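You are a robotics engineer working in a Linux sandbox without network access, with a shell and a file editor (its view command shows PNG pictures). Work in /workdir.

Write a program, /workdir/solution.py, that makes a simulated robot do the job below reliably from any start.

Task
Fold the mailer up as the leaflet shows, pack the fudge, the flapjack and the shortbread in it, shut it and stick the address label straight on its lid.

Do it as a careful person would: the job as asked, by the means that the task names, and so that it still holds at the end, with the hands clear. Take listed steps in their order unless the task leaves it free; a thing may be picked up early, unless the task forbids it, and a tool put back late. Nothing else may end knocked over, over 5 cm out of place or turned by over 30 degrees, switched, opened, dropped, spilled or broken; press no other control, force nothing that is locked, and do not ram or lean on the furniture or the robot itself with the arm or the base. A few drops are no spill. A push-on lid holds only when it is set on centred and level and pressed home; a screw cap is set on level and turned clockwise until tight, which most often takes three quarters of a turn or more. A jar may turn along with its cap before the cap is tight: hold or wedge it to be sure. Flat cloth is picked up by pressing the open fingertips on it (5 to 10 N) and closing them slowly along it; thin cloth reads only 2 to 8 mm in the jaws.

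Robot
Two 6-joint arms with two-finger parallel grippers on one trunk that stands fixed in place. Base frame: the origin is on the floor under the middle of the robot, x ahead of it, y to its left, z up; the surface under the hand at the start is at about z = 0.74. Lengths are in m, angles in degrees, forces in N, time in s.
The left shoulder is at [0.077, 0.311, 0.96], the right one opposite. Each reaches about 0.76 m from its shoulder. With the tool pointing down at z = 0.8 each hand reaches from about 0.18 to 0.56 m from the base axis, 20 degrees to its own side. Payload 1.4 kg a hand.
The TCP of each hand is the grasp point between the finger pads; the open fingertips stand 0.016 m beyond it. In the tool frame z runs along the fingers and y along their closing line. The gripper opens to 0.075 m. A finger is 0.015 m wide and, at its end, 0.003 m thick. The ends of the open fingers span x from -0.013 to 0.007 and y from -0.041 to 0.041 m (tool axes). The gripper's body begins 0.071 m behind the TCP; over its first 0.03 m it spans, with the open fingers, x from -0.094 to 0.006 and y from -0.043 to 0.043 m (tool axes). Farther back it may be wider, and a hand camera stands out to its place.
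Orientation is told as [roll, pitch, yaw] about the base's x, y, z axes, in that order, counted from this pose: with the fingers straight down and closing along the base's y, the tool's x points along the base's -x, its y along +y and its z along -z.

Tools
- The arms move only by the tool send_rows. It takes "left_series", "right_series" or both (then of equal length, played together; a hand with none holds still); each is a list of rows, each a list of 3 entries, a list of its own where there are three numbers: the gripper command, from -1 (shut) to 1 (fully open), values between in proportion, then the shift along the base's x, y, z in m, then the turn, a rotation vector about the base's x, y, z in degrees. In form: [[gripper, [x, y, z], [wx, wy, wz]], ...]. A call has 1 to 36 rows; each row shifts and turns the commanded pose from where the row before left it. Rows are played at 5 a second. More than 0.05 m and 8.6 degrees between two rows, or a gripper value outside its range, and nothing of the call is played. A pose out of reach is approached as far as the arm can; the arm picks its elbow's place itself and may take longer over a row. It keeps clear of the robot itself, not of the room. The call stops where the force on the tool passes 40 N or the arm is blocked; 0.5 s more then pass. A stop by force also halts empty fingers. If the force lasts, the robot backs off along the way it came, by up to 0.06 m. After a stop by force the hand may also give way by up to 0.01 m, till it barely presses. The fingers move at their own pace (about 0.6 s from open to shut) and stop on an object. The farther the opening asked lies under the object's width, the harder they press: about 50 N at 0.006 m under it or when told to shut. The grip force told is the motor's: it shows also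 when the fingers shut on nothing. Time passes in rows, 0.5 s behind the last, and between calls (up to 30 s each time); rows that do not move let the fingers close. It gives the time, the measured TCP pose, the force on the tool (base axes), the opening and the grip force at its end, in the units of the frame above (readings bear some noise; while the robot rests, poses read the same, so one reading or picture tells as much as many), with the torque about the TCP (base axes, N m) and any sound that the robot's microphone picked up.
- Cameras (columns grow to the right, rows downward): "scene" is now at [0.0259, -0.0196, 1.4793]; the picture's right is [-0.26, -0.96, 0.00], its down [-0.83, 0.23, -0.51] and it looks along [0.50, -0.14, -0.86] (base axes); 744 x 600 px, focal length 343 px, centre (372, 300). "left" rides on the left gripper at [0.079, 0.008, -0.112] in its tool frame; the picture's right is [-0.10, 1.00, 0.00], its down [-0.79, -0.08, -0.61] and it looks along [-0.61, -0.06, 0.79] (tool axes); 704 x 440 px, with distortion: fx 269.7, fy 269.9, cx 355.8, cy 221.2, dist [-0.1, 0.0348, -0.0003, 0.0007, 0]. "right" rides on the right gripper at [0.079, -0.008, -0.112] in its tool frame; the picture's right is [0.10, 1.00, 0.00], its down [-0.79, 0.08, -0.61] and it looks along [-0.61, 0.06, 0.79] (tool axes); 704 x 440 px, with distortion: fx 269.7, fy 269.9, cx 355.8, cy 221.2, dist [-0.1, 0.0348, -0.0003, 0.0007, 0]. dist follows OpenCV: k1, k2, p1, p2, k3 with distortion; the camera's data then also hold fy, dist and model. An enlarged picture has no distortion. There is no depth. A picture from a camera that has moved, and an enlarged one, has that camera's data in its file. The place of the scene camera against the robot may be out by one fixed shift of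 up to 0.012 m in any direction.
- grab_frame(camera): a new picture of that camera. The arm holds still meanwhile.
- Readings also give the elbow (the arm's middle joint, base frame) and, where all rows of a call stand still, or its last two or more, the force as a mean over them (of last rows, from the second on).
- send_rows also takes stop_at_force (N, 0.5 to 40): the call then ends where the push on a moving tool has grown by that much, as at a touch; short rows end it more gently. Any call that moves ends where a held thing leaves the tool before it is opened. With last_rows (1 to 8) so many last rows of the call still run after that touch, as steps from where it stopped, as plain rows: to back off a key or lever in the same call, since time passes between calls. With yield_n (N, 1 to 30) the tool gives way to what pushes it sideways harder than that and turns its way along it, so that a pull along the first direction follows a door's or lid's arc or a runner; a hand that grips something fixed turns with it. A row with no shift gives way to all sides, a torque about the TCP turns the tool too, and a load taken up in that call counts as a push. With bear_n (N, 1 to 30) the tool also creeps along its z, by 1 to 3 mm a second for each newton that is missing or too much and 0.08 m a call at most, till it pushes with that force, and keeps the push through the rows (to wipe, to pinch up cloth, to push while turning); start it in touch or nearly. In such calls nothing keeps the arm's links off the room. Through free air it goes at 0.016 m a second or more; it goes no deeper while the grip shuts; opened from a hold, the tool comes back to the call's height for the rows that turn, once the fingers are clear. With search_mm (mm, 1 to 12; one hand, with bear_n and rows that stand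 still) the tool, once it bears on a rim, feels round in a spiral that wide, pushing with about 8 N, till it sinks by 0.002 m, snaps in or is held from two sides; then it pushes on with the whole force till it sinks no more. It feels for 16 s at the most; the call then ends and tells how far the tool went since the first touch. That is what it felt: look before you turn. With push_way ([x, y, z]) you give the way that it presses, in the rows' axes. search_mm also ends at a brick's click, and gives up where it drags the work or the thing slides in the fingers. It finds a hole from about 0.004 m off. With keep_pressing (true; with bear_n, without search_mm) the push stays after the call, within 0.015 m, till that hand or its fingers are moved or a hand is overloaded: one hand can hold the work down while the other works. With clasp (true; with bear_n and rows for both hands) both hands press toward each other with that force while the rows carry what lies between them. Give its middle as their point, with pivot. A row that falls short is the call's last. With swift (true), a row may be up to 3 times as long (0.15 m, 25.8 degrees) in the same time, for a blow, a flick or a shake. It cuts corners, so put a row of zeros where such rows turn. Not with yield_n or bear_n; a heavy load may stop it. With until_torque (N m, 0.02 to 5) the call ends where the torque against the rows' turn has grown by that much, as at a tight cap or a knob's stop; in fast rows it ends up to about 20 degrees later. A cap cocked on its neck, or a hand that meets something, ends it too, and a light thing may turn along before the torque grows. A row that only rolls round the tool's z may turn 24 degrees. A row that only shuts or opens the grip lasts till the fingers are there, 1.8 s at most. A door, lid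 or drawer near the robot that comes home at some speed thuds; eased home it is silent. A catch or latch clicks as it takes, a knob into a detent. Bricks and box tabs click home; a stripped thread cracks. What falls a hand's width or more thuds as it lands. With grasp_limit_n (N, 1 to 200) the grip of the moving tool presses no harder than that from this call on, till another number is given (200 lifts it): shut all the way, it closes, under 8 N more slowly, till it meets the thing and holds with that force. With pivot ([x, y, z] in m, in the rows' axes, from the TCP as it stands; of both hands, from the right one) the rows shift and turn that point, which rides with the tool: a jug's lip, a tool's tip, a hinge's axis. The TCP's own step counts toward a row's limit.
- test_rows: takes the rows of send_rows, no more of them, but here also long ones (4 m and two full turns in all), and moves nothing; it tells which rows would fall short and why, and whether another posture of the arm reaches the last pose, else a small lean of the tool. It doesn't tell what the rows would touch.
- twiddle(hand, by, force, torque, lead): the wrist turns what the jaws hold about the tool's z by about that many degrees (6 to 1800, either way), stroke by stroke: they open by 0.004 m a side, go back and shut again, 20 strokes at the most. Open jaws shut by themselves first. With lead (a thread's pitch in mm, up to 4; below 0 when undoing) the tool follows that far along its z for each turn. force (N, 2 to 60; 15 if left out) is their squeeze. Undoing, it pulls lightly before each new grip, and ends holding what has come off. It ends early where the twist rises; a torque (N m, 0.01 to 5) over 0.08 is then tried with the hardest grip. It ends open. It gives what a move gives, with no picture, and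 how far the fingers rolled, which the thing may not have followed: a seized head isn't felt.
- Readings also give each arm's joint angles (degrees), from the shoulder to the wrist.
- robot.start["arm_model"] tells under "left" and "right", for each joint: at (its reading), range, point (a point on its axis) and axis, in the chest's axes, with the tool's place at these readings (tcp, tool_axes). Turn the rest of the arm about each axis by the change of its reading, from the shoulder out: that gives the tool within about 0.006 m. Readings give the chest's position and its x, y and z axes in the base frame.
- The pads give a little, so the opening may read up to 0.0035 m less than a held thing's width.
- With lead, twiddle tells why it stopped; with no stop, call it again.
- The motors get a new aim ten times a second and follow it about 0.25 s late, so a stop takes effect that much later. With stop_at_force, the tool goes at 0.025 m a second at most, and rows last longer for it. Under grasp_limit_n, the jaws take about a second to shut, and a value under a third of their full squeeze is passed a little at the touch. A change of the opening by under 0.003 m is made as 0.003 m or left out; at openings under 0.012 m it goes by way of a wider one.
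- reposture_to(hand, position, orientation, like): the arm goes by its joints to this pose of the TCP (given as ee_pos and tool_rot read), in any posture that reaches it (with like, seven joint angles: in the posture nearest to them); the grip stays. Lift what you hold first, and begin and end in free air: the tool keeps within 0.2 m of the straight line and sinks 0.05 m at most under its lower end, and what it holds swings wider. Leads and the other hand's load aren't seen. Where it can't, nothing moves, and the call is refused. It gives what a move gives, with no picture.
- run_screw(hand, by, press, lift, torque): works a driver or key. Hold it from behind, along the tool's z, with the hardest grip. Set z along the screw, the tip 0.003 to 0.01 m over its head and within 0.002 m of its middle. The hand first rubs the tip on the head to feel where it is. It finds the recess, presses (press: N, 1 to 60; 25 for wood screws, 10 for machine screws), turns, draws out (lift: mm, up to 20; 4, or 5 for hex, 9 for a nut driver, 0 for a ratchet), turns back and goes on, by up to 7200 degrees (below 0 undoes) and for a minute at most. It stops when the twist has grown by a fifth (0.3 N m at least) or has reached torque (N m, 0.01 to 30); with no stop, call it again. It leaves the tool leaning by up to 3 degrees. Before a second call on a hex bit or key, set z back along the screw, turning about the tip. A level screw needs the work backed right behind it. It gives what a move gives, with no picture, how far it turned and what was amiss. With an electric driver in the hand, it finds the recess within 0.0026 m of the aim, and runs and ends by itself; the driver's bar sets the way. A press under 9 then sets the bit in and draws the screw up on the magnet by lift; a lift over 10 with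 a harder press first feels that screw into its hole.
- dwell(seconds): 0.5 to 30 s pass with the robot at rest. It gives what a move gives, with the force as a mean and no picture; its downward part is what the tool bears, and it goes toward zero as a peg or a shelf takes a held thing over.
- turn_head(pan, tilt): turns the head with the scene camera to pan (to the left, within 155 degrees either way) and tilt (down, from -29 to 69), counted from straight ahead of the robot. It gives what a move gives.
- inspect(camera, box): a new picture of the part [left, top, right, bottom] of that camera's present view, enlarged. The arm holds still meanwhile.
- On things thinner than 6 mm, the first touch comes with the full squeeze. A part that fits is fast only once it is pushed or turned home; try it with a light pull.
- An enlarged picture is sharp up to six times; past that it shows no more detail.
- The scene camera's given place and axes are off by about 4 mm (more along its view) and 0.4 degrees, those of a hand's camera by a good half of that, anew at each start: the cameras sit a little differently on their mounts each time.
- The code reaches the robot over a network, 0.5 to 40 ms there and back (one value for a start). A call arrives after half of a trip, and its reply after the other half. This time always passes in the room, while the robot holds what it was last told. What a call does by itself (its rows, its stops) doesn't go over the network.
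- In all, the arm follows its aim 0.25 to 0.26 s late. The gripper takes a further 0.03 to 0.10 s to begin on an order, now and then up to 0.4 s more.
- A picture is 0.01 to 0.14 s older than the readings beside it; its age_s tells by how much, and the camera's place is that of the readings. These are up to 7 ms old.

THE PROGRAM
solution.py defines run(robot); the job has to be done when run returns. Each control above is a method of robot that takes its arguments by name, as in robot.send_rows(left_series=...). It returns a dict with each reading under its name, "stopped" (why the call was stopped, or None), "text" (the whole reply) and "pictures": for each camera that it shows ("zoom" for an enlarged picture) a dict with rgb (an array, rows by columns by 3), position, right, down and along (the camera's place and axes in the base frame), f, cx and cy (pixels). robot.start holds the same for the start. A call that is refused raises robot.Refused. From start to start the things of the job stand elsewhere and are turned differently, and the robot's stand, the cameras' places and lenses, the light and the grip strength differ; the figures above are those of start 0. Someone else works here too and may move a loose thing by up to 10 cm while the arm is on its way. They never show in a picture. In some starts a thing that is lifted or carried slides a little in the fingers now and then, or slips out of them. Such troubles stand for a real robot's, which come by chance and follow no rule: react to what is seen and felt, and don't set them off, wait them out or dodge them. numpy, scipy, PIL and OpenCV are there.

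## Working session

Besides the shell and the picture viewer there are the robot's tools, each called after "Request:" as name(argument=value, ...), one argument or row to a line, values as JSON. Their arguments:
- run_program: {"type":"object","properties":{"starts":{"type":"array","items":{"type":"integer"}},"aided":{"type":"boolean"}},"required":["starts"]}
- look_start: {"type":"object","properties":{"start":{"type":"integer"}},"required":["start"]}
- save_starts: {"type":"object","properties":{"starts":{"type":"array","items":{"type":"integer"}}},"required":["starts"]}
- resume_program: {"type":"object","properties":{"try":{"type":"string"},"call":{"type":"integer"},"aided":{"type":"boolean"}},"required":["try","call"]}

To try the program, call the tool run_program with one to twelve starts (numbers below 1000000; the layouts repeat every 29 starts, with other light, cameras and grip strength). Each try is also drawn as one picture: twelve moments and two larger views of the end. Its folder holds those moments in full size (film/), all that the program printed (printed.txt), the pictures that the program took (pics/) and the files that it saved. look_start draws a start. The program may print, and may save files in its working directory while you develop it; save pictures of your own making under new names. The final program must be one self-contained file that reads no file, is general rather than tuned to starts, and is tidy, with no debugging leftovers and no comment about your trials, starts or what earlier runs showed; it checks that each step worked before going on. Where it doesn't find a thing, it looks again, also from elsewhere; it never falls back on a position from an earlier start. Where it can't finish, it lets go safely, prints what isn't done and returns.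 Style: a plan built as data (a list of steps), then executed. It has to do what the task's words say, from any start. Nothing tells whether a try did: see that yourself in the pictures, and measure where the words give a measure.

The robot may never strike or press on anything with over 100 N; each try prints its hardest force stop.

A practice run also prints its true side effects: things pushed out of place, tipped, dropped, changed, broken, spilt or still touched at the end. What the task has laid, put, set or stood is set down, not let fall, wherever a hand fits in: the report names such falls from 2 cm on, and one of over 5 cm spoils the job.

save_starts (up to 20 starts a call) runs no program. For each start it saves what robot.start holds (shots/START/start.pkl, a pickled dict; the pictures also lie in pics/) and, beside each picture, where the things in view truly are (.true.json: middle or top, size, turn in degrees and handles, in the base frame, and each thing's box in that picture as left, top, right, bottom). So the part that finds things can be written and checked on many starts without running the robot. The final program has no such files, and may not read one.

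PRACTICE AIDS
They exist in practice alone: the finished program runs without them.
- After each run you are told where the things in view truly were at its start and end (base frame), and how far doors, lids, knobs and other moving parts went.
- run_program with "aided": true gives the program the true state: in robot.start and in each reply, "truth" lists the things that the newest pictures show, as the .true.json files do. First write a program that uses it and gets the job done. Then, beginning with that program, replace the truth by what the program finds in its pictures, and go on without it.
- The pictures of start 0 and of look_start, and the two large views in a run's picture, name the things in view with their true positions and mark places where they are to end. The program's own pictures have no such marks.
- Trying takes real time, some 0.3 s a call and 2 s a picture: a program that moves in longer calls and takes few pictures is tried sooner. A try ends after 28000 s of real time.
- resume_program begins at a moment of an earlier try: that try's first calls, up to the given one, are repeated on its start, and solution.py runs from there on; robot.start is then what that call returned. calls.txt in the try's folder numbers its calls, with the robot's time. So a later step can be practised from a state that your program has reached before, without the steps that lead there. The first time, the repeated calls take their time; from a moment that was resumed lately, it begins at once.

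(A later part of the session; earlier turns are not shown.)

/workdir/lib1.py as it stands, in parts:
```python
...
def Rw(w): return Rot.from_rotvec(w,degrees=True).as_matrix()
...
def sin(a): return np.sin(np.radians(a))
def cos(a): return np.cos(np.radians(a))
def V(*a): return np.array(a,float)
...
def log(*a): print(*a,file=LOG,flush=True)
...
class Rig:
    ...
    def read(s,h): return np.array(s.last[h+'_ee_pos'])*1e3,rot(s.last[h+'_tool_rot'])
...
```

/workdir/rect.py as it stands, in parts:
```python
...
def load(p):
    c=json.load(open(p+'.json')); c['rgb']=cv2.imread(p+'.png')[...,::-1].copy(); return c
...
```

```bash
cd /workdir && cat lib1.py ops.py e.py tail.py mock.py rect.py
```

```text
import numpy as np, time, json
from scipy.spatial.transform import Rotation as Rot
np.set_printoptions(precision=1,suppress=True,linewidth=200)
R0=np.diag([-1.,1,-1]); X,Y,Z=np.eye(3)
def rot(r): return Rot.from_euler('xyz',r,degrees=True).as_matrix()@R0
def unit(v): v=np.array(v,float); return v/np.linalg.norm(v)
def axes(z,x):
    z=unit(z); x=np.array(x,float); x=unit(x-z*(x@z)); return np.c_[x,np.cross(z,x),z]
def Rv(ax,a): return Rot.from_rotvec(unit(ax)*a,degrees=True).as_matrix()
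def Rw(w): return Rot.from_rotvec(w,degrees=True).as_matrix()
def wof(R): return Rot.from_matrix(R).as_rotvec(degrees=True)
def sin(a): return np.sin(np.radians(a))
def cos(a): return np.cos(np.radians(a))
def V(*a): return np.array(a,float)
LOG=open('log.txt','a')
def log(*a): print(*a,file=LOG,flush=True)
L1,L2,L3,L4,OFF=264,252.2,73.9,166.1,44.7
LIM=np.array([[-148,173],[-88,118],[2,175],[-88,88],[2,178],[-118,118]])
KP=V(80,80,80,20,10,10)*1e3
def ik(h,p,R):
    s=1 if h=='right' else -1
    z=R[:,2]; c=p-z*L4-R[:,0]*OFF
    b=V(60,-300*s,960); d=c-b; az=np.arctan2(d[1],d[0])
    f=V(np.cos(az),np.sin(az),0); l=V(-f[1],f[0],0)
    j6=np.arcsin(np.clip(z@l,-1,1)); u=unit(z-l*(z@l)); w=c-u*L3
    sh=b+20*f; r=(w-sh)@f; zz=w[2]-sh[2]; D=np.hypot(r,zz)
    marg=L1+L2-D; Dc=min(D,L1+L2-1e-3)
    a=np.arctan2(zz,r)+np.arccos(np.clip((L1*L1+Dc*Dc-L2*L2)/(2*L1*Dc),-1,1))
    e=sh+L1*(f*np.cos(a)+Z*np.sin(a)); j2=90-np.degrees(a)
    dip=np.degrees(np.arctan2(e[2]-w[2],(w-e)@f)); j4=193.8-(90+j2-dip)
    ud=np.degrees(np.arctan2(-u[2],u@f)); j5=ud-dip-13.76
    k=np.cross(u,l); x0=-k; y0=np.cross(z,x0); j7=np.degrees(np.arctan2(R[:,0]@y0,R[:,0]@x0))
    return V(s*np.degrees(az),j2,j4,j5,90-s*np.degrees(j6),s*j7),marg,np.array([b,sh,e,w,c,c]),np.array([Z,l,l,l,k,z])
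def jac(h,p,R,at):
    _,_,P,A=ik(h,p,R); return np.r_[np.cross(A,at-P).T,A.T]
TIP=V(0,0,16)
class Rig:
    def __init__(s,robot):
        s.r=robot; s.last=robot.start; s.T={}
        s.cmd={h:s.read(h) for h in('left','right')}; s.aim={}
        s.M=np.eye(3); s.o=np.zeros(3); s.bias={h:(np.zeros(3),np.zeros(3)) for h in s.cmd}
        s.take(robot.start); s.n=0
    def take(s,r):
        for x in r.get('truth',[]) or []: s.T[x['name']]=x
        return r
    def frame(s):
        m=s.T['mailer']; s.M=Rv(Z,m['yaw']); s.o=V(*m['centre'][:2],.74)*1e3
    def read(s,h): return np.array(s.last[h+'_ee_pos'])*1e3,rot(s.last[h+'_tool_rot'])
    def tip(s,h,t=TIP):
        p,R=s.read(h); return (p+R@t-s.o)@s.M
    def P(s,h,p,R,t=TIP,F=None):
        R=s.M@R; q=s.o+s.M@V(*p); p=q-R@t
        if F is not None:
            J=jac(h,p,R,q); dq=J[:3].T@(s.M@V(*F))/KP; d=jac(h,p,R,p)@dq
            p=p+d[:3]; R=Rw(np.degrees(d[3:]))@R
        return p+s.bias[h][0],Rw(s.bias[h][1])@R
    def go(s,left=None,right=None,v=40,w=8,tag='',**kw):
        """left/right: list of (p,R,g[,tip[,F]]) in mailer frame"""
        W={h:x for h,x in(('left',left),('right',right)) if x}
        n=max(len(x) for x in W.values()); rows={h:[] for h in W}; cur={h:s.cmd[h] for h in W}; poses={h:[] for h in W}
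        for i in range(n):
            seg={};k=1
            for h,x in W.items():
                e=x[min(i,len(x)-1)]; t=V(*e[3]) if len(e)>3 else TIP; s.aim[h]=e
                p1,R1=s.P(h,e[0],e[1],t,e[4] if len(e)>4 else None); p0,R_0=cur[h]; wv=wof(R1@R_0.T)
                k=max(k,int(np.ceil(max(np.linalg.norm(p1-p0)/v,np.linalg.norm(wv)/w)))); seg[h]=(p0+R_0@t,p1+R1@t,R_0,wv,t,e[2])
            for h,(a,b,R_0,wv,t,g) in seg.items():
                for j in range(1,k+1):
                    R=Rw(wv*j/k)@R_0; p=a+(b-a)*j/k-R@t
                    rows[h].append([float(g),((p-cur[h][0])/1e3).tolist(),(wv/k).tolist()]); cur[h]=(p,R); poses[h].append((p,R))
        N=len(next(iter(rows.values())))
        for i in range(0,N,36):
            hasattr(s.r,'st') and setattr(s.r,'tag',tag); r=s.last=s.take(s.r.send_rows(**{h+'_series':x[i:i+36] for h,x in rows.items()},**kw)); s.n+=1
            for h in W: s.cmd[h]=poses[h][min(i+35,N-1)]
            if r['stopped'] or kw.get('bear_n') or 'out of reach' in r['text']:
                for h in (s.cmd if r['stopped'] and 'force' in r['stopped'] else W): s.cmd[h]=s.read(h)
                if r['stopped']: break
        extra=[l[:150] for l in r['text'].split('\n') if not l.startswith(('left_','right_','chest','head','clock','left joints','right joints'))]
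        log(s.n,tag,'t',r['clock'],*[f"| {h[0]} {s.tip(h,s.tof(h))} dev {s.dev(h)[0]@s.M} {s.dev(h)[1]@s.M} F {np.array(r[h+'_force'])@s.M} w {r[h+'_gripper_width']*1e3:.1f}/{r[h+'_grasp_force']:.0f}" for h in W],*[f"| {h[0]}F {np.array(r[h+'_force'])@s.M}" for h in s.cmd if h not in W and len(s.aim.get(h,()))>4],*extra)
        return r
    def tof(s,h): e=s.aim[h]; return V(*e[3]) if len(e)>3 else TIP
    def dev(s,h):
        e=s.aim[h]; p,R=s.read(h); return p+R@s.tof(h)-s.o-s.M@V(*e[0]),wof(R@(s.M@e[1]).T)
    def settle(s,*H,n=2):
        for _ in range(n):
            D={h:s.dev(h) for h in H}
            if all(np.linalg.norm(d)<2 and np.linalg.norm(w)<1 for d,w in D.values()): break
            for h,(d,w) in D.items():
                R=s.M@s.aim[h][1]; dt=np.cross(np.radians(w),R@s.tof(h))
                s.bias[h]=(s.bias[h][0]-.8*(d-dt),s.bias[h][1]-.8*w)
            s.go(**{h:[s.aim[h]]*2 for h in H},tag='settle')
    def unbias(s,*H):
        for h in H: s.bias[h]=(np.zeros(3),np.zeros(3))
    def kest(s,h):
        p,R=s.read(h); J=jac(h,p,R,p); pc,Rc=s.cmd[h]
        dq=np.linalg.solve(J,np.r_[pc-p,np.radians(wof(Rc@R.T))]); tau=J.T@np.r_[s.last[h+'_force'],np.array(s.last[h+'_ft_torque'])*1e3]/1e3
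        log('   K',h,'dq',np.degrees(dq).round(2).tolist(),'tau',tau.round(2).tolist(),'k',-tau/(dq+1e-9))
    def zoom(s,c=(0,40,30),half=110):
        cam=s.r.start.get('pictures',{}).get('scene') if not hasattr(s,'cam') else s.cam
        if cam is None: cam=s.r.grab_frame(camera='scene')['pictures']['scene']; s.n+=1
        s.cam=cam
        d=(s.o+s.M@V(*c))/1e3-np.array(cam['position']); z=d@cam['along']; u=cam['cx']+cam['f']*(d@cam['right'])/z; v=cam['cy']+cam['f']*(d@cam['down'])/z
        r=s.take(s.r.inspect(camera='scene',box=[int(u-half),int(v-half*.806),int(u+half),int(v+half*.806)])); s.n+=1; s.state(r); return r
    def snap(s,c):
        r=s.take(s.r.grab_frame(camera=c)); s.n+=1; s.state(r); return r
    def ang(s,n): return s.T.get('mailer '+n,{}).get('now')
    def state(s,r):
        o=[]
        for x in r.get('truth',[]) or []:
            if x['name']=='mailer': o.append(f"M {(np.array(x['centre'])*1e3-s.o)@s.M} yaw {x['yaw']} tilt {x['tilt']}")
            elif 'now' in x and abs(x['now'])>.5: o.append(''.join(w[0] for w in x['name'].split()[1:])+'=%g'%x['now'])
        log(s.n,'   truth',*o)
def park(g,*H):
    M,o=g.M,g.o; g.M=np.eye(3); g.o=np.zeros(3); D=axes(-Z,-X); H=H or('left','right'); g.unbias(*H)
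    g.go(**{h:[([300,330*SG[h],960],D,-1)] for h in H},tag='park'); g.M,g.o=M,o
SG={'left':1,'right':-1}
def grip(w): return float(np.clip(w/37.5-1,-1,1))
def stroke(g,h,H,n,Q,L,top,N=16,P=10,tag='',back=22):
    """H hinge point, n outward, Q upright tool axes, L reach of the flap's edge"""
    H=V(*H); n=V(*n); ax=np.cross(n,Z); s=np.sign(Q[:,1]@-n); t=V(-2,s*39,16); mid=V(-2,0,16)
    p=H+n*(L+5-76.5)+3*Z
    R=lambda a:Rv(ax,a)@Q
    g.go(**{h:[(p+Z*80,R(-2),1,t),(p+Z*30,R(-2),1,t)]},tag=tag+' over'); g.settle(h); g.snap(h)
    pm=p+n*39-1.5*Z
    g.go(**{h:[(pm,R(-2.5),1,mid),(pm,R(-2.5),1,mid,-N*Z),(pm,R(-2.5),1,mid,-N*Z)]},v=10,tag='down'); g.kest(h)
    g.go(**{h:[(pm,R(-2.5),-1,mid,-N*Z)]*6},tag='close',grasp_limit_n=P); g.snap(h)
    t=V(-2,s*(g.last[h+'_gripper_width']*500+1.5),16); p=g.tip(h,t)
    g.go(**{h:[(p,R(a),-1,t,-N*Z) for a in np.r_[np.arange(0,top,6),top,top]]},v=15,w=6.1,tag='tilt'); g.kest(h); g.snap(h)
    g.go(**{h:[(p,R(top-back),-1,t,-N*Z),(p,R(top-back),-1,t,-4*Z)]+[(p,R(top-back),1,t,-4*Z)]*3+[(p+n*4+Z*10,R(top-back),1,t),(p+Z*80,R(0),1,t)]},v=15,tag='back'); g.snap(h)
def main(robot):
    g=Rig(robot); park(g); g.frame(); g.zoom(half=150); g.frame(); rng=np.random.default_rng(int(g.o[0])); out=[]
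    for h in('left','right'):
        s=SG[h]; n=0
        while n<14:
            z=Rw(V(*rng.normal(0,16,2),0))@Rv(X,-s*8)@Rv(Y,-8)@-Z; a=180-s*40+rng.uniform(-80,80); R=axes(z,[cos(a),sin(a),0])
            p=g.o+V(rng.uniform(-40,70),s*rng.uniform(-30,120),rng.uniform(70,140)); j,m,_,_=ik(h,p,R)
            if m<15 or any(j<LIM[:,0]+8) or any(j>LIM[:,1]-8) or min((p+R@q)[0] for q in([95,0,-112],[-94,60,-80],[-94,-60,-80],[0,70,-80],[0,-70,-80]))<185 or (p+R@[79,0,-112])[2]<850: continue
            n+=1; g.go(**{h:[((p-g.o)@g.M,g.M.T@R,1,[0,0,0])]*2},v=45); r=g.snap(h)
            out.append(dict(h=h,cam={k:(v.tolist() if hasattr(v,'tolist') else v) for k,v in r['pictures'][h].items() if k!='rgb'},p=g.last[h+'_ee_pos'],rot=g.last[h+'_tool_rot'],F=g.last[h+'_force'],T=g.last[h+'_ft_torque'],truth=r['truth']))
        park(g,h)
    json.dump(out,open('cal.json','w')); log(list(g.last))
def run(robot):
    try: main(robot)
    except Exception:
        import traceback; print(traceback.format_exc()[-600:])
import sys,pickle,json,numpy as np,os
os.makedirs('/tmp/mock',exist_ok=True); os.chdir('/tmp/mock'); sys.path.insert(0,'/workdir')
from lib1 import *
SP=np.load('/workdir/spheres.npy'); SP=np.r_[SP[6:7],SP[9:],[[0,x,y,-84,15] for x in(-82,-57,-32,-7) for y in(-26,0,26)],[[0,10,0,-125,6],[0,35,0,-122,6],[0,58,0,-120,6],[0,85,0,-116,16]]]
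SP=np.r_[np.c_[SP,np.zeros(len(SP))],[[0,x,s*y,z,r,s] for s in(-1,1) for x,y,z,r in((-2,1,11,5),(-6,4,-10,8),(-16,4,-12,7),(-6,8,-35,11),(-30,8,-38,11),(-6,14,-62,12),(-30,14,-62,12),(-55,14,-62,12),(-80,14,-66,12),(-8,20,-78,12),(-80,20,-78,12))]]; LK=SP[:,0].astype(int)
def spheres(h,p,R,w=0):
    _,_,P,A=ik(h,p,R); b,sh,e,wr,c,_=P; l=A[1]; k=A[4]; u=unit(c-wr); fa=unit(wr-e)
    F=[(p,R),(c,np.c_[k,l,u]),(wr,np.c_[np.cross(fa,l),l,fa])]
    return np.array([F[i][0]+F[i][1]@(s[1:4]+Y*s[5]*w/2) for i,s in zip(LK,SP)])
def gap(PL,PR):
    a,b=spheres('left',*PL),spheres('right',*PR); return (np.linalg.norm(a[:,None]-b[None],axis=-1)-SP[:,4][:,None]-SP[:,4]).min()
def plate(h,p,R,w=0):
    a=spheres(h,p,R,w); d=np.c_[a[:,0]-154,a[:,2]-859]
    return (np.linalg.norm(np.maximum(d,0),axis=1)+np.minimum(d.max(1),0)-SP[:,4]-10)[LK<2].min()
def table(h,p,R,w=0):
    a=spheres(h,p,R,w); return (a[:,2]-740-SP[:,4])[SP[:,3]<-30].min()
class Mock:
    class Refused(Exception): pass
    def __init__(s,n,pose=None):
        s.start=pickle.load(open(f'/workdir/shots/{n}/start.pkl','rb')); T={}
        for c in('scene','left','right'):
            for x in json.load(open(f'/workdir/shots/{n}/pics/000_{c}.true.json'))['things']: T[x['name']]=x
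        if pose: T['mailer']['centre'][:2]=pose[:2]; T['mailer']['yaw']=pose[2]
        s.start['truth']=list(T.values()); s.st=dict(s.start); s.n=0; s.w={'left':75,'right':75}
        s.P={h:(np.array(s.st[h+'_ee_pos'])*1e3,rot(s.st[h+'_tool_rot'])) for h in('left','right')}
    def send_rows(s,left_series=None,right_series=None,**k):
        s.n+=1; W={h:x for h,x in(('left',left_series),('right',right_series)) if x}; w={}
        def low(k,v,lim):
            if v<lim: w[k]=min(w.get(k,1e9),round(v))
        for i in range(len(next(iter(W.values())))):
            for h,rows in W.items():
                g,d,r=rows[i]; p,R=s.P[h]; p=p+np.array(d)*1e3; R=Rw(r)@R; s.P[h]=p,R; s.w[h]=wd=(g+1)*37.5
                j,m,_,_=ik(h,p,R); low(h+' reach',m,10); low(h+' plate',plate(h,p,R,wd),8)
                for q in range(6): low(h+' j%d'%(q+1),min(j[q]-LIM[q,0],LIM[q,1]-j[q]),5)
            low('gap',gap((*s.P['left'],s.w['left']),(*s.P['right'],s.w['right'])),15)
        if w: print(s.n,getattr(s,'tag',''),w)
        for h in W:
            p,R=s.P[h]; p=p+Z*max(0,740-(p+R@TIP)[2]); s.st[h+'_ee_pos']=list(p/1e3); s.st[h+'_tool_rot']=list(Rot.from_matrix(R@R0).as_euler('xyz',degrees=True))
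        s.st['text']=''; return dict(s.st)
    def grab_frame(s,**k): s.n+=1; return {k:s.start[k] for k in('pictures','truth')}
    inspect=grab_frame
    def dwell(s,**k): s.n+=1; return dict(s.st)
    turn_head=dwell
if __name__=='__main__':
    import solution; solution.run(Mock(int(sys.argv[1]),[float(x) for x in sys.argv[2:5]] or None))
import json,numpy as np,cv2,sys
def load(p):
    c=json.load(open(p+'.json')); c['rgb']=cv2.imread(p+'.png')[...,::-1].copy(); return c
def proj(c,P):
    d=np.asarray(P,float)-np.array(c['position']); z=d@np.array(c['along']); x=d@np.array(c['right'])/z; y=d@np.array(c['down'])/z
    if c.get('dist') is not None:
        k1,k2,p1,p2,k3=c['dist']; r2=x*x+y*y; s=1+k1*r2+k2*r2*r2+k3*r2**3
        x,y=x*s+2*p1*x*y+p2*(r2+2*x*x),y*s+p1*(r2+2*y*y)+2*p2*x*y
    return np.stack([c['cx']+c['f']*x,c['cy']+c.get('fy',c['f'])*y],-1)
def rect(c,o,yaw,xr,yr,res):
    a=np.radians(yaw); ex=np.array([np.cos(a),np.sin(a),0]); ey=np.array([-np.sin(a),np.cos(a),0])
    X,Y=np.meshgrid(np.arange(xr[0],xr[1],res),np.arange(yr[1],yr[0],-res))
    P=np.array(o)+X[...,None]*ex+Y[...,None]*ey
    uv=proj(c,P).astype(np.float32)-0.5
    return cv2.remap(c['rgb'],uv[...,0],uv[...,1],cv2.INTER_CUBIC)
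if __name__=='__main__':
    c=load('runs/002_start0/pics/005_zoom')
    im=rect(c,[0.452,-0.091,0.743],-61,(-.27,.27),(-.16,.34),.0005)
    for x in np.arange(-.25,.26,.05):
        u=int(round((x+.27)/.0005)); cv2.line(im,(u,0),(u,15),(255,0,0)); cv2.putText(im,'%d'%round(x*1000),(u,28),0,.4,(255,0,0))
    for y in np.arange(-.15,.34,.05):
        u=int(round((.34-y)/.0005)); cv2.line(im,(0,u),(15,u),(255,0,0)); cv2.putText(im,'%d'%round(y*1000),(18,u),0,.4,(255,0,0))
    cv2.imwrite('pics/r.png',im[...,::-1])
```

```bash
cd /workdir && ls runs runs/020_start11 runs/020_start11/pics | head -80; cat mont.py; python3 mont.py 3 620 shots/{0,4,8,11,13,19}/pics/000_scene.png
```

```text
runs:
002_start0
003_start17
004_start0
005_start18
006_start18
007_start18
008_start18
009_start7
010_start6
011_start19
012_start19
013_start14
013_start19
014_start0
015_start19
016_start11
017_start11
018_start11
018_start19
018_start8
019_start11
019_start19
019_start8
020_start11
021_start19
021_start4

runs/020_start11:
cal.json
calls.txt
film
film.png
log.txt
pics
printed.txt
solution.py

runs/020_start11/pics:
000_left.json
000_left.png
000_right.json
000_right.png
000_scene.json
000_scene.png
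002_zoom.json
002_zoom.png
004_left.json
004_left.png
007_left.json
007_left.png
009_left.json
009_left.png
011_left.json
011_left.png
014_left.json
014_left.png
016_left.json
016_left.png
018_left.json
018_left.png
021_left.json
021_left.png
023_left.json
023_left.png
026_left.json
026_left.png
028_left.json
028_left.png
031_left.json
031_left.png
033_left.json
033_left.png
035_left.json
035_left.png
039_right.json
039_right.png
041_right.json
041_right.png
044_right.json
import sys
from PIL import Image, ImageDraw
def mont(files,out,cols=3,w=600):
    ims=[Image.open(f).convert('RGB') for f in files]
    h=max(int(i.height*w/i.width) for i in ims)
    rows=(len(ims)+cols-1)//cols
    W=Image.new('RGB',(cols*w,rows*h))
    for k,i in enumerate(ims):
        i=i.resize((w,int(i.height*w/i.width)),Image.LANCZOS); ImageDraw.Draw(i).text((3,3),files[k].split('/')[-1][:-4],fill=(255,255,0))
        W.paste(i,((k%cols)*w,(k//cols)*h))
    W.save(out)
if __name__=='__main__':
    import os
    if os.path.exists('pics/m.png'): os.remove('pics/m.png')
    mont(sys.argv[3:],'pics/m.png',int(sys.argv[1]),int(sys.argv[2]))
```

View /workdir/pics/m.png

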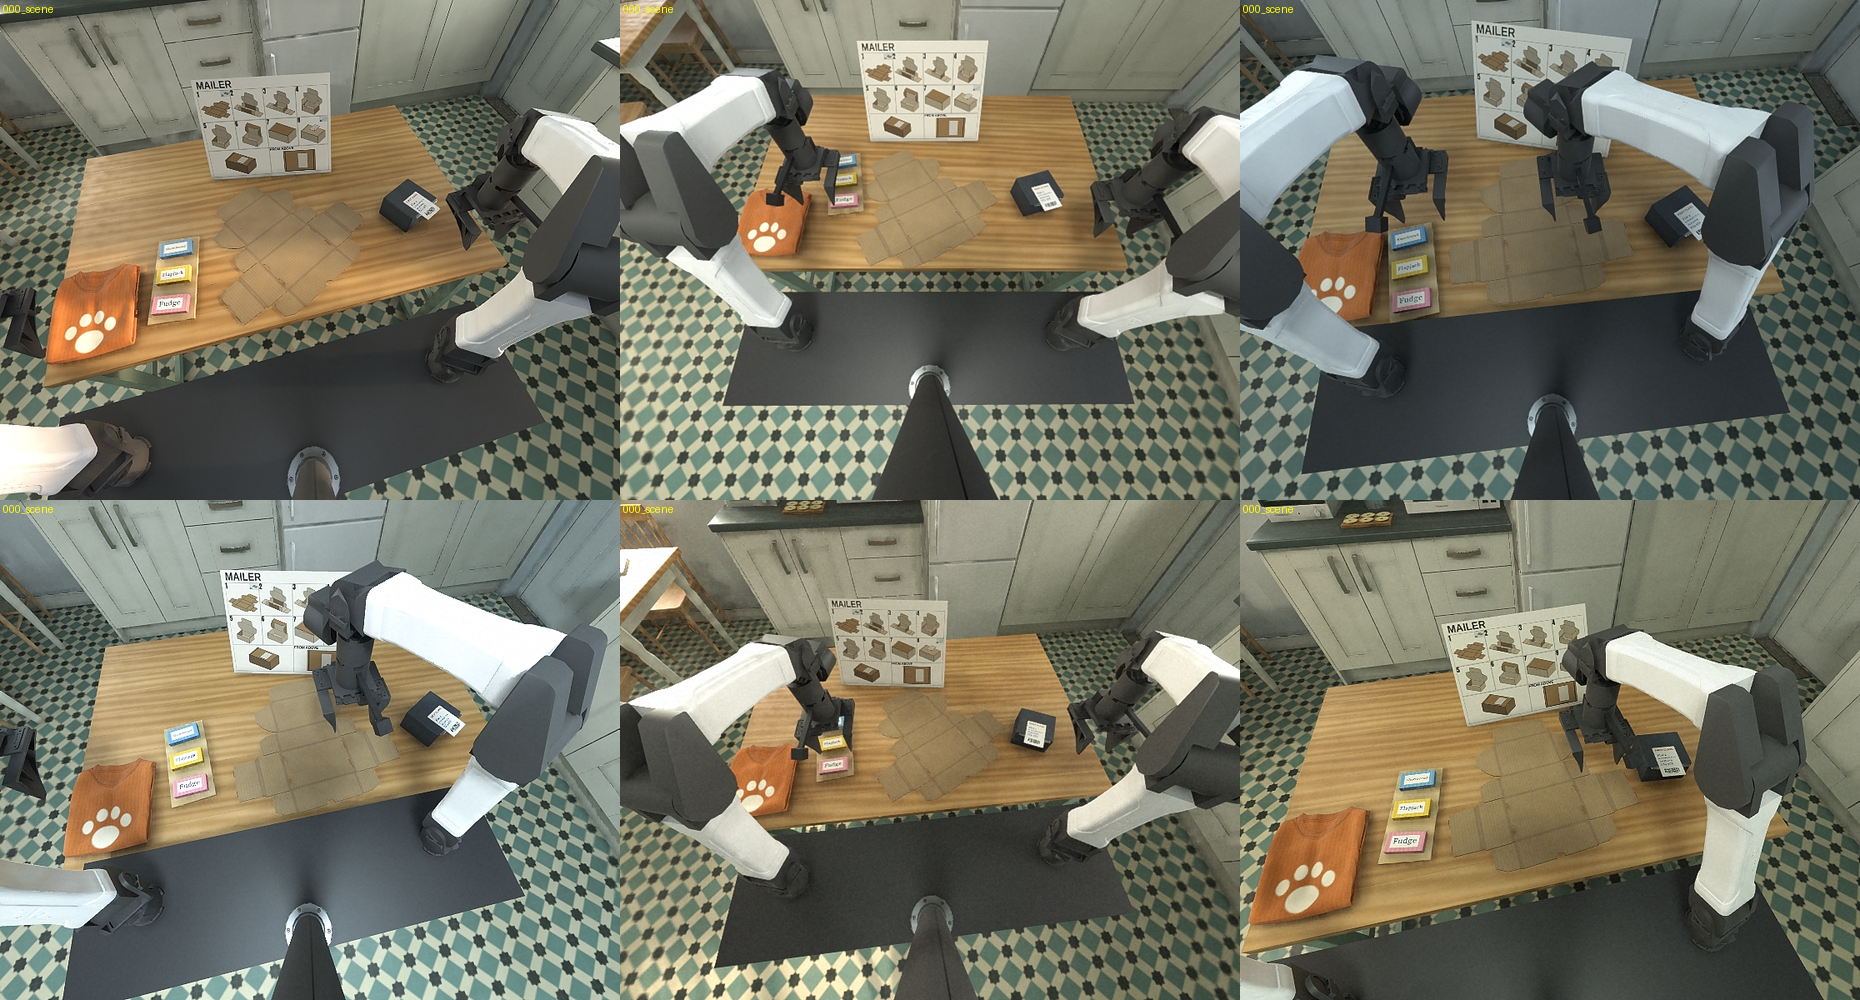

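```bash
cd /workdir && python3 mont.py 2 800 runs/020_start11/pics/{002_zoom,004_left,016_left}.png runs/021_start4/pics/002_zoom.png; cat runs/020_start11/pics/002_zoom.json; echo; cat runs/020_start11/pics/004_left.json; echo; python3 -c "
import json;d=json.load(open('runs/020_start11/cal.json'));print(len(d));print(json.dumps(d[0])[:1800])"
```

```text
{"position": [0.0213, -0.0141, 1.4741], "right": [-0.2058, -0.9786, 0.0], "down": [-0.8737, 0.1837, -0.4504], "along": [0.4408, -0.0927, -0.8928], "f": 792.7, "cx": 362.1, "cy": 314.9, "age_s": 0.114}
{"position": [0.3457, 0.0224, 0.9707], "right": [0.9675, -0.2294, -0.1067], "down": [-0.0976, -0.7275, 0.6792], "along": [-0.2334, -0.6467, -0.7262], "f": 269.7, "cx": 355.8, "cy": 221.2, "fy": 269.9, "dist": [-0.1, 0.0348, -0.0003, 0.0007, 0], "model": "radial", "age_s": 0.116}
28
{"h": "left", "cam": {"position": [0.3457, 0.0224, 0.9707], "right": [0.9675, -0.2294, -0.1067], "down": [-0.0976, -0.7275, 0.6792], "along": [-0.2334, -0.6467, -0.7262], "f": 269.7, "cx": 355.8, "cy": 221.2, "fy": 269.9, "dist": [-0.1, 0.0348, -0.0003, 0.0007, 0.0], "model": "radial", "age_s": 0.116}, "p": [0.3143, -0.0627, 0.8681], "rot": [-6.6, -4.7, -97.1], "F": [-2.4, 3.4, -0.8], "T": [-0.06, -0.02, 0.01], "truth": [{"name": "mailer", "centre": [0.342, -0.106, 0.741], "size": [0.196, 0.123, 0.003], "yaw": -85.0, "tilt": 0, "foot_top_z": [0.74, 0.743]}, {"name": "fudge", "centre": [0.335, 0.254, 0.756], "size": [0.09, 0.048, 0.016], "yaw": -86.0, "tilt": 0, "foot_top_z": [0.748, 0.764]}, {"name": "mailer inside", "top": [0.346, -0.106, 0.743], "size": [0.152, 0.096], "yaw": -85.0}, {"name": "flapjack", "centre": [0.422, 0.264, 0.756], "size": [0.09, 0.048, 0.016], "yaw": -83.0, "tilt": 0, "foot_top_z": [0.748, 0.764]}, {"name": "shortbread",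 "centre": [0.508, 0.275, 0.756], "size": [0.09, 0.048, 0.016], "yaw": -80.0, "tilt": 0, "foot_top_z": [0.748, 0.764]}, {"name": "address label", "centre": [0.362, -0.491, 0.815], "size": [0.06, 0.09, 0.0], "yaw": -59.0, "tilt": 0, "foot_top_z": [0.814, 0.816]}, {"name": "mailer left outer wall", "centre": [0.331, 0.026, 0.741], "moves": "turns", "axis": [1.0, 0.08, 0.0], "pivot": [0.334, -0.009, 0.741], "now": 0.0, "shut_open": [90.0, 0.0]}, {"name": "mailer front wall", "centre": [0.246, -0.114, 0.741], "moves": "turns", "axis": [-0.08, 1.0, 0.0], "pivot": [0.28, -0.111, 0.741], "now": 0.0, "shut_open": [90.0, 0.0]}, {"name": "mailer left front ear", "centre": [0.237, 0.008, 0.741], "handles": [[0.24, 0.03, 0.741]], "moves": "turns", "axis": [1.0, 0.08, 0.0], "pivot": [0.238, -0.02, 0.741], "now": -0.0, "shut_open": [90.0, 0.0]
```

View /workdir/pics/m.png

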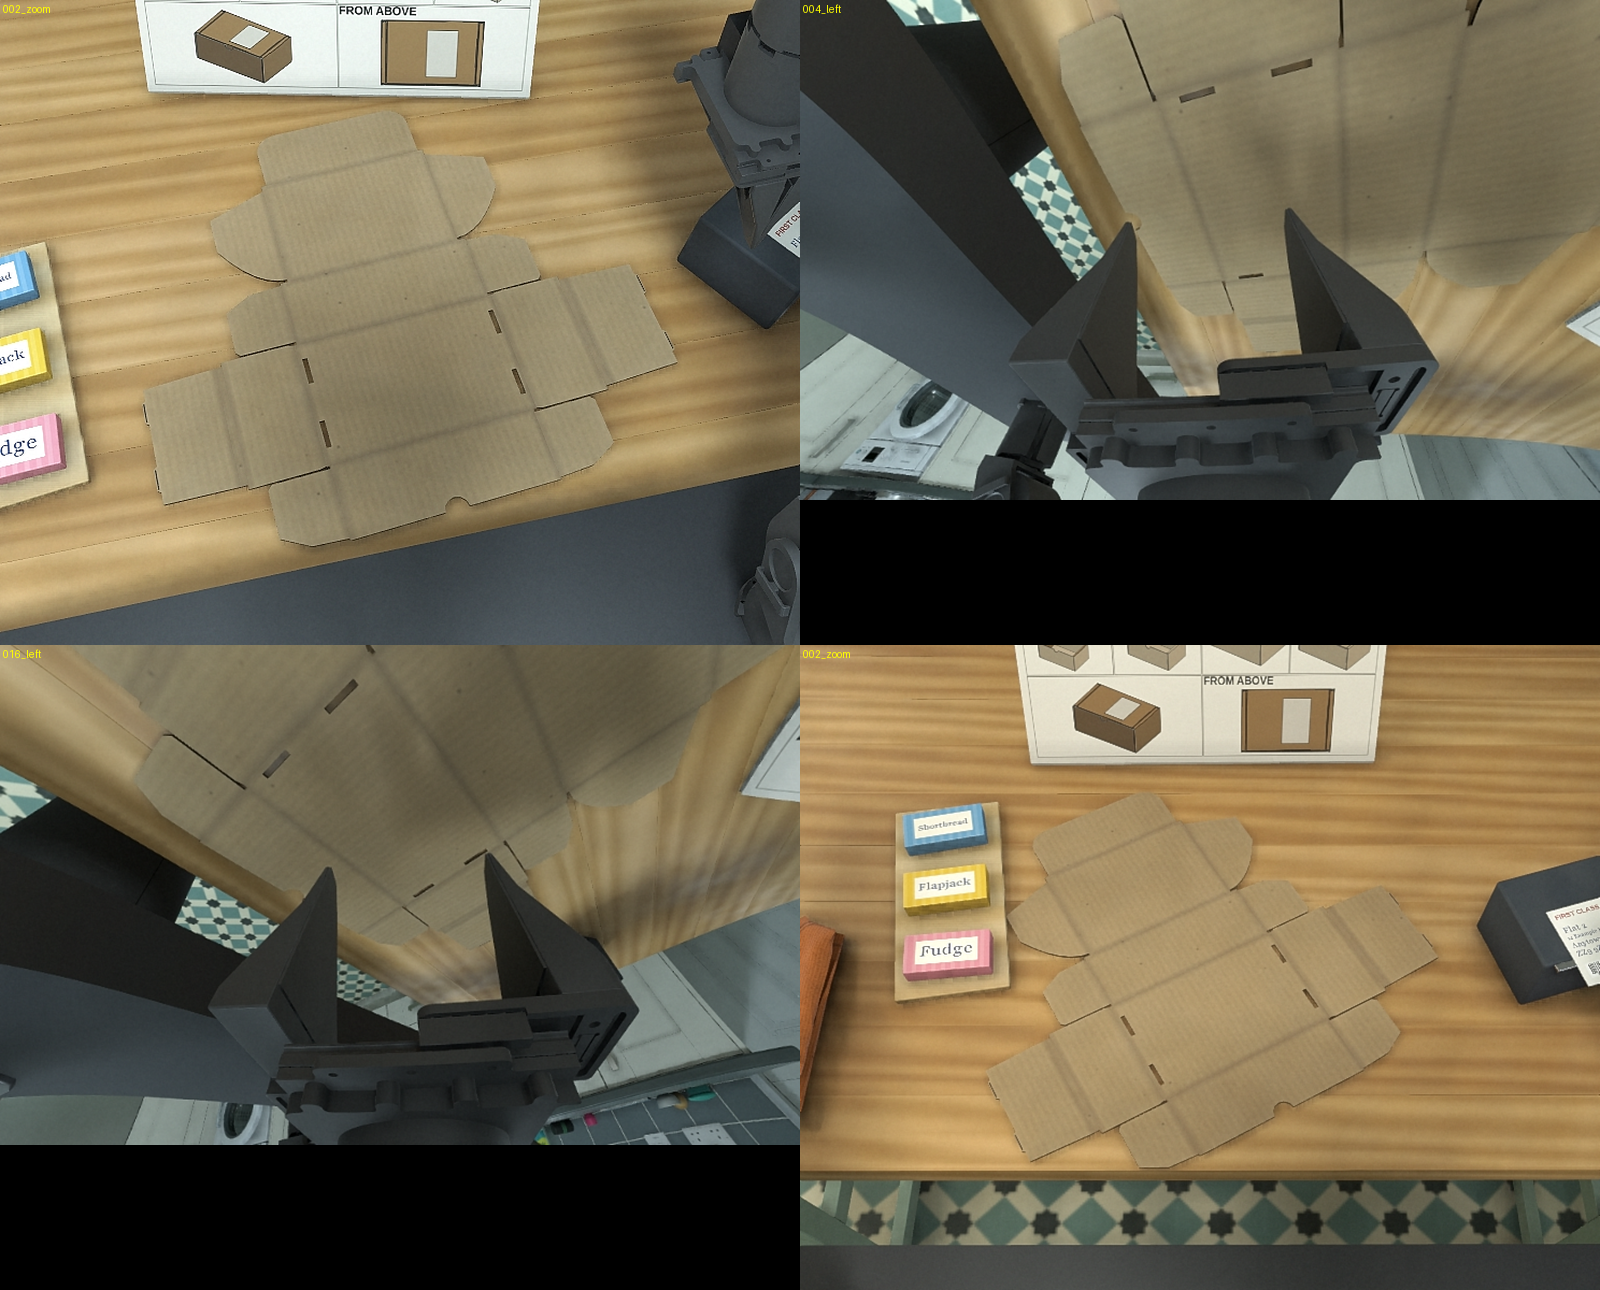

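```bash
cd /workdir && cat > vis.py <<'EOF'
import cv2
# ---------------------------------------------------------------- the mailer's shape
CARD = 3.0
TABLE = 740.0


def mirrored(half):
    return half + [(-x, y) for x, y in reversed(half)]


def blank_panels():
    """name: (parent, hinge point, direction from the hinge outward, outline), all as the blank lies flat."""
    notch = [(10 * cos(a), -130 + 10 * sin(a)) for a in (0, 30, 60, 80)]
    corner = [(62.3 + 20 * cos(a), 292 + 20 * sin(a)) for a in (0, 30, 60, 90)]
    panels = {
        'base': (None, (0, 0), (0, 1), mirrored([(98.3, -61.3), (98.3, 61.3)])),
        'front': ('base', (0, -61.3), (0, -1), mirrored([(95, -61.3), (95, -130)] + notch)),
        'back': ('base', (0, 61.3), (0, 1), mirrored([(95, 61.3), (95, 131)])),
        'lid': ('back', (0, 131), (0, 1), mirrored([(86.8, 131), (86.8, 249.4)])),
        'flap': ('lid', (0, 249.4), (0, 1), mirrored([(82.3, 249.4)] + corner)),
    }
    ear = [(95, 128.5), (130.6, 124.5), (152.9, 112), (152.9, 67), (149.4, 63.5), (95, 63.5)]
    wing = [(86.8, 242.5), (146.8, 221), (146.8, 183.5), (134, 165), (121.6, 149.3), (106.7, 138), (94.3, 134), (86.8, 134)]
    for side, s in (('R', 1), ('L', -1)):
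        for name, parent, x, outline in (
                ('fear', 'front', 95, [(u, -v) for u, v in ear]), ('bear', 'back', 95, ear), ('wing', 'lid', 86.8, wing),
                ('outer', 'base', 98.3, [(98.3, -62.5), (167.3, -62.5), (167.3, 62.5), (98.3, 62.5)]),
                ('top', 'outer' + side, 167.3, [(167.3, -61), (174.2, -61), (174.2, 61), (167.3, 61)]),
                ('inner', 'top' + side, 174.2, [(174.2, -58.8), (241.5, -55.8), (241.5, 55.8), (174.2, 58.8)])):
            panels[name + side] = (parent, (s * x, 0), (s, 0), [(s * u, v) for u, v in outline])
    return panels


PANELS = blank_panels()
NAMES = list(PANELS)
SLOTS = [[(sx * x, sy * y) for x, y in ((89.4, 19.6), (94.3, 19.6), (94.3, 44.9), (89.4, 44.9))] for sx in (1, -1) for sy in (1, -1)]


def panel_masks():
    masks = np.zeros((len(NAMES), 700, 700), np.uint8)
    for mask, name in zip(masks, NAMES):
        cv2.fillPoly(mask, [np.int32((np.array(PANELS[name][3]) + 350) * 16)], 1, shift=4)
    return masks


MASKS = panel_masks()


def edge_samples(step=7.0):
    """Points on the cut edges and creases: panel, place on the flat blank, outward normal, and the crease's child panel (-1: cut)."""
    rows = []
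    for k, name in enumerate(NAMES):
        for hole, outline in enumerate([PANELS[name][3]] + (SLOTS if name == 'base' else [])):
            outline = np.array(outline, float)
            sense = np.sign(cv2.contourArea(np.float32(outline), True)) * (-1 if hole else 1)
            for a, b in zip(outline, np.roll(outline, -1, 0)):
                length = np.linalg.norm(b - a)
                normal = sense * V(b[1] - a[1], a[0] - b[0]) / length
                count = max(1, round(length / step))
                for u in (np.arange(count) + .5) / count:
                    p = a + u * (b - a)
                    x, y = np.int32(np.round(p + normal * 1.5 + 350))
                    joined = [j for j in np.flatnonzero(MASKS[:, y, x]) if j != k and not hole
                              and (PANELS[NAMES[j]][0] == name or PANELS[name][0] == NAMES[j])]
                    rows.append((k, *p, *normal, max(joined[0], k) if joined else -1))
    rows = np.array(rows)
    zero = np.zeros((len(rows), 1))
    return rows[:, 0].astype(int), np.c_[rows[:, 1:3], zero], np.c_[rows[:, 3:5], zero], rows[:, 5].astype(int)


EDGE_PANEL, EDGE_POINT, EDGE_NORMAL, EDGE_CREASE = edge_samples()


def spin(axis, degrees):
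    k = np.array([[0, -axis[2], axis[1]], [axis[2], 0, -axis[0]], [-axis[1], axis[0], 0]])
    return np.eye(3) + sin(degrees) * k + (1 - cos(degrees)) * k @ k


def place_panels(box):
    """Rotation and shift of every panel in the base frame, for a box given as x, y, yaw and crease angles."""
    Rs, ts = [spin(Z, box['yaw'])], [V(box['x'], box['y'], TABLE + CARD / 2)]
    for name in NAMES[1:]:
        parent, (hx, hy), (ox, oy), _ = PANELS[name]
        j, hinge, fold = NAMES.index(parent), V(hx, hy, 0), spin((oy, -ox, 0), box[name])
        Rs.append(Rs[j] @ fold)
        ts.append(ts[j] + Rs[j] @ (hinge - fold @ hinge))
    return np.array(Rs), np.array(ts)


def first_hit(Rs, ts, eye, rays):
    """Distance along each ray to the nearest panel, and that panel."""
    e = np.einsum('kji,kj->ki', Rs, eye - ts)[:, None]
    d = np.einsum('kji,nj->kni', Rs, rays)
    far = -e[..., 2] / np.where(abs(d[..., 2]) < 1e-6, 1e-6, d[..., 2])
    xy = np.clip(np.round(e[..., :2] + far[..., None] * d[..., :2] + 350), 0, 699).astype(int)
    far[(far < 0) | (MASKS[np.arange(len(Rs))[:, None], xy[..., 1], xy[..., 0]] == 0)] = np.inf
    return far.min(0), far.argmin(0)


# ---------------------------------------------------------------- pictures
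class View:
    """A picture with its camera; lengths in mm."""

    def __init__(self, pic):
        self.eye = np.array(pic['position']) * 1e3
        u, _, w = np.linalg.svd(np.array([pic['right'], pic['down'], pic['along']], float))
        self.R = u @ w
        self.f = V(pic['f'], pic.get('fy') or pic['f'])
        self.centre = V(pic['cx'], pic['cy']) - .5
        self.dist = pic['dist'] if pic.get('dist') is not None else [0] * 5
        self.rgb = np.asarray(pic['rgb'])
        c = np.log(cv2.GaussianBlur(np.float32(self.rgb), (0, 0), .7) + 6)
        self.light, self.warm = c @ np.float32([.35, .5, .15]), c[..., 0] - c[..., 2]

    def project(self, points, shift=np.zeros(6)):
        d = (points - self.eye - shift[:3]) @ (self.R @ Rw(shift[3:]).T).T
        z = np.maximum(d[..., 2], 1)
        x, y = np.clip(d[..., 0] / z, -5, 5), np.clip(d[..., 1] / z, -5, 5)
        k1, k2, p1, p2, k3 = self.dist
        r2 = x * x + y * y
        s = 1 + r2 * (k1 + r2 * (k2 + r2 * k3))
        return np.stack([x * s + 2 * p1 * x * y + p2 * (r2 + 2 * x * x), y * s + p1 * (r2 + 2 * y * y) + 2 * p2 * x * y], -1) * self.f + self.centre

    def move(self, shift):
        self.eye, self.R = self.eye + shift[:3], self.R @ Rw(shift[3:]).T

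    def inside(self, uv, margin=4):
        return (uv > margin).all(-1) & (uv < V(*self.rgb.shape[1::-1]) - margin - 1).all(-1)

    def sample(self, image, uv):
        uv = np.float32(uv).reshape(len(uv), -1, 2)
        return cv2.remap(image, uv[..., 0], uv[..., 1], cv2.INTER_LINEAR, borderMode=cv2.BORDER_REPLICATE)


def visible_edges(view, box):
    """The edge samples that the view can see: index, place on the panel, and what sort of mark each makes."""
    Rs, ts = place_panels(box)
    R, t = Rs[EDGE_PANEL], ts[EDGE_PANEL]
    p = np.einsum('nij,nj->ni', R, EDGE_POINT) + t
    out = np.einsum('nij,nj->ni', R, EDGE_NORMAL)
    ray = p - view.eye
    far = np.linalg.norm(ray, axis=1)
    ray /= far[:, None]
    across = np.cross(np.cross(R[:, :, 2], out), ray)
    across *= (np.sign((across * out).sum(1)) / np.linalg.norm(across, axis=1).clip(1e-6))[:, None]
    bend = np.array([0] + [abs(box[n]) for n in NAMES[1:]] + [999])[EDGE_CREASE]
    front = np.sign(-(ray * R[:, :, 2]).sum(1))
    lift = np.where(bend == 999, np.sign((across * R[:, :, 2]).sum(1)), front) * CARD / 2
    inner_far, inner = first_hit(Rs, ts, view.eye, ray - across * (2 / far)[:, None])
    outer_far, _ = first_hit(Rs, ts, view.eye, ray + across * (4 / far)[:, None])
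    good = (inner == EDGE_PANEL) & np.isfinite(inner_far) & (abs((ray * R[:, :, 2]).sum(1)) > .12) & view.inside(view.project(p))
    good &= (bend > 12) | (EDGE_CREASE == EDGE_PANEL)
    kind = np.where(bend <= 12, 2, np.isfinite(outer_far) * 1)
    return np.flatnonzero(good), (EDGE_POINT + lift[:, None] * Z)[good], across[good], kind[good]


def edge_evidence(view, uv, normal, kind, reach):
    """How much each place along each sample's normal looks like that sample's edge."""
    steps = np.arange(-reach - 8, reach + 9)
    along = np.c_[-normal[:, 1], normal[:, 0]]
    grid = uv[:, None, None] + steps[:, None] * normal[:, None, None] + V(-3, -1.5, 0, 1.5, 3)[:, None, None] * along[:, None, None]
    light, warm = (view.sample(image, grid).reshape(grid.shape[:3]).mean(1) for image in (view.light, view.warm))

    def mean(profile, a, b):
        return sum(profile[:, 8 + k:len(steps) - 8 + k] for k in range(a, b + 1)) / (b - a + 1)

    def soft(x):
        return x * x / (1 + x * x)

    sharp = abs(mean(light, 1, 2) - mean(light, -2, -1) - .3 * (mean(light, 4, 5) - mean(light, -5, -4)))
    tint = mean(warm, 1, 4) - mean(warm, -4, -1)
    groove = np.minimum(mean(light, 5, 7), mean(light, -7, -5)) - mean(light, -1, 1)
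    card = mean(warm, -6, -3)
    usual = np.median(card[:, reach][card[:, reach] > .25]) if (card[:, reach] > .25).any() else .5
    clear = (np.minimum(card, mean(warm, 5, 8)) > usual - .3) & (card < usual + .25)
    score = np.choose(kind[:, None], [.75 * soft(np.maximum(tint, 0) / .09) + .35 * soft(sharp / .08), .8 * soft(sharp / .07), .5 * soft(np.maximum(groove, 0) / .035)])
    raw = np.choose(kind[:, None], [np.maximum(tint, 0) / .09 + .5 * sharp / .08, sharp / .07, groove])
    peak = np.ones_like(score, bool)
    peak[:, 1:-1] = (raw[:, 1:-1] >= raw[:, :-2]) & (raw[:, 1:-1] >= raw[:, 2:])
    peak[:, [0, -1]] = False
    a, b, c = np.roll(raw, 1, 1), raw, np.roll(raw, -1, 1)
    place = steps[8:-8] + np.clip(.5 * (a - c) / np.minimum(a - 2 * b + c, -1e-9), -.5, .5)
    return score * clear * peak, place, clear[:, reach]


CAMERA = ('ex', 'ey', 'ez', 'wx', 'wy', 'wz')


def fit(view, box, slack, widths=(10, 6, 3, 1.5, 1.2)):
    """Pulls the model onto the picture's edges. slack: how far each free number may be off. Gives the box, the camera's shift, the share of edges found and each number's doubt."""
    keys, sigma = list(slack), V(*slack.values())
    x = np.zeros(len(keys))

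    def state(x):
        change = dict(zip(keys, x))
        return {k: v + change.get(k, 0) for k, v in box.items()}, V(*[change.get(k, 0) for k in CAMERA])

    def places(x, index, local):
        moved, shift = state(x)
        Rs, ts = place_panels(moved)
        return np.einsum('nij,nj->ni', Rs[EDGE_PANEL[index]], local) + ts[EDGE_PANEL[index]], shift

    for width in widths:
        moved, shift = state(x)
        seen = copy.copy(view)
        seen.move(shift)
        index, local, across, kind = visible_edges(seen, moved)
        if len(index) < 10:
            return moved, shift, 0., dict(slack)
        p, _ = places(x, index, local)
        uv = seen.project(p)
        tangent = seen.project(p + np.cross(across, p - seen.eye) / 300) - uv
        normal = np.c_[-tangent[:, 1], tangent[:, 0]] / np.linalg.norm(tangent, axis=1).clip(1e-9)[:, None]
        normal *= np.sign(((seen.project(p + across) - uv) * normal).sum(1))[:, None]
        score, place, clear = edge_evidence(view, uv, normal, kind, int(3 * width) + 2)
        J = np.array([((view.project(*places(x + e * .1, index, local)) - uv) * normal).sum(1) / .1 for e in np.eye(len(x))]).T
        dx = np.zeros(len(x))
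        for _ in range(8):
            w = score ** 2 * np.exp(-.5 * ((place - (J @ dx)[:, None]) / width) ** 2)
            total = w.sum(1)
            aim, trust = (w * place).sum(1) / (total + 1e-9), total / (total + .08)
            H = J.T @ (J * trust[:, None]) / (4 * width ** 2) + np.diag(sigma ** -2)
            dx = np.linalg.solve(H, J.T @ (trust * aim) / (4 * width ** 2) - x / sigma ** 2)
        x += dx
    fit.dbg = uv, normal, aim, trust, kind, clear, index
    return (*state(x), trust[clear].sum() / max(clear.sum(), 30), dict(zip(keys, np.sqrt(np.diag(np.linalg.inv(H))))))
EOF
cat > vt.py <<'EOF'
import sys,json,glob,copy,os
os.chdir('/workdir')
exec(open('lib1.py').read().replace("open('log.txt','a')","sys.stdout")); exec(open('vis.py').read())
from rect import load
TN={'front':'front wall','back':'back wall','lid':'lid','flap':'tuck flap'}
for S,s in(('R','right'),('L','left')):
    for a,b in(('fear','front ear'),('bear','back ear'),('wing','lid wing'),('outer','outer wall'),('top','wall top'),('inner','inner wall')): TN[a+S]=s+' '+b
def tbox(truth):
    T={x['name']:x for x in truth}; m=T['mailer']
    return dict(x=m['centre'][0]*1e3,y=m['centre'][1]*1e3,yaw=m['yaw'],**{n:T.get('mailer '+TN[n],{}).get('now',0) for n in NAMES[1:]})
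def draw(view,box,shift=np.zeros(6),dbg=None,k=1.5):
    v=copy.copy(view); v.move(shift); im=cv2.resize(view.rgb,None,fx=k,fy=k,interpolation=cv2.INTER_CUBIC)
    index,local,across,kind=visible_edges(v,box); Rs,ts=place_panels(box)
    uv=v.project(np.einsum('nij,nj->ni',Rs[EDGE_PANEL[index]],local)+ts[EDGE_PANEL[index]])
    for q,c in zip(uv,kind): cv2.circle(im,tuple(np.int32(((q+.5)*k-.5)*16)),20,[(255,0,0),(0,255,0),(0,0,255)][c],-1,cv2.LINE_AA,4)
    return im
def sheet(ims,cols,out='pics/m.png'):
    h=max(i.shape[0] for i in ims); w=max(i.shape[1] for i in ims); W=np.zeros((h*-(-len(ims)//cols),w*cols,3),np.uint8)
    for k,i in enumerate(ims): W[k//cols*h:k//cols*h+i.shape[0],k%cols*w:k%cols*w+i.shape[1]]=i
    cv2.imwrite(out,W[...,::-1])
np.set_printoptions(precision=2)
EOF
cat > t1.py <<'EOF'
exec(open('vt.py').read())
ims=[]
for r in('020_start11','021_start19','021_start4'):
    D=json.load(open(f'runs/{r}/cal.json')); b=tbox(D[0]['truth']); v=View(load(f'runs/{r}/pics/002_zoom')); t=time.time()
    b2,sh,q,sd=fit(v,b,dict(x=20,y=20,yaw=3,ez=10,wx=.4,wy=.4),(16,10,6,3,1.5,1.2))
    print(r,[round(b2[k]-b[k],1) for k in('x','y','yaw')],sh,round(q,2),{k:round(x,2) for k,x in sd.items()},time.time()-t)
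    ims.append(draw(v,b2,sh))
sheet(ims[:2],2)
EOF
python3 t1.py; python3 -c "
import json;d=json.load(open('runs/020_start11/cal.json'));print({x['name'] for e in d for x in e['truth']})"
```

```text
020_start11 [np.float64(-8.9), np.float64(1.5), np.float64(-0.4)] [  0.     0.   -11.86  -0.18   0.08   0.  ] 0.69 {'x': np.float64(1.77), 'y': np.float64(2.57), 'yaw': np.float64(0.08), 'ez': np.float64(1.68), 'wx': np.float64(0.19), 'wy': np.float64(0.15)} 0.14785170555114746
021_start19 [np.float64(2.7), np.float64(-0.1), np.float64(0.3)] [ 0.    0.   -3.04 -0.08  0.01  0.  ] 0.7 {'x': np.float64(1.53), 'y': np.float64(2.3), 'yaw': np.float64(0.08), 'ez': np.float64(1.57), 'wx': np.float64(0.17), 'wy': np.float64(0.13)} 0.15000653266906738
021_start4 [np.float64(1.1), np.float64(-3.3), np.float64(0.0)] [ 0.    0.   -2.82 -0.31 -0.23  0.  ] 0.69 {'x': np.float64(1.85), 'y': np.float64(2.29), 'yaw': np.float64(0.09), 'ez': np.float64(2.14), 'wx': np.float64(0.17), 'wy': np.float64(0.17)} 0.15180230140686035
{'flapjack', 'label feeder', 'mailer right inner wall', 'mailer right back ear', 'mailer left outer wall', 'mailer right front ear', 'mailer left wall top', 'shortbread', 'mailer back wall', 'mailer front wall', 'mailer right lid wing', 'address label', 'mailer lid', 'mailer', 'mailer left lid wing', 'fudge', 'mailer left front ear', 'mailer inside', 'mailer right wall top', 'mailer right outer wall', 'mailer left back ear', 'mailer left inner wall'}
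```

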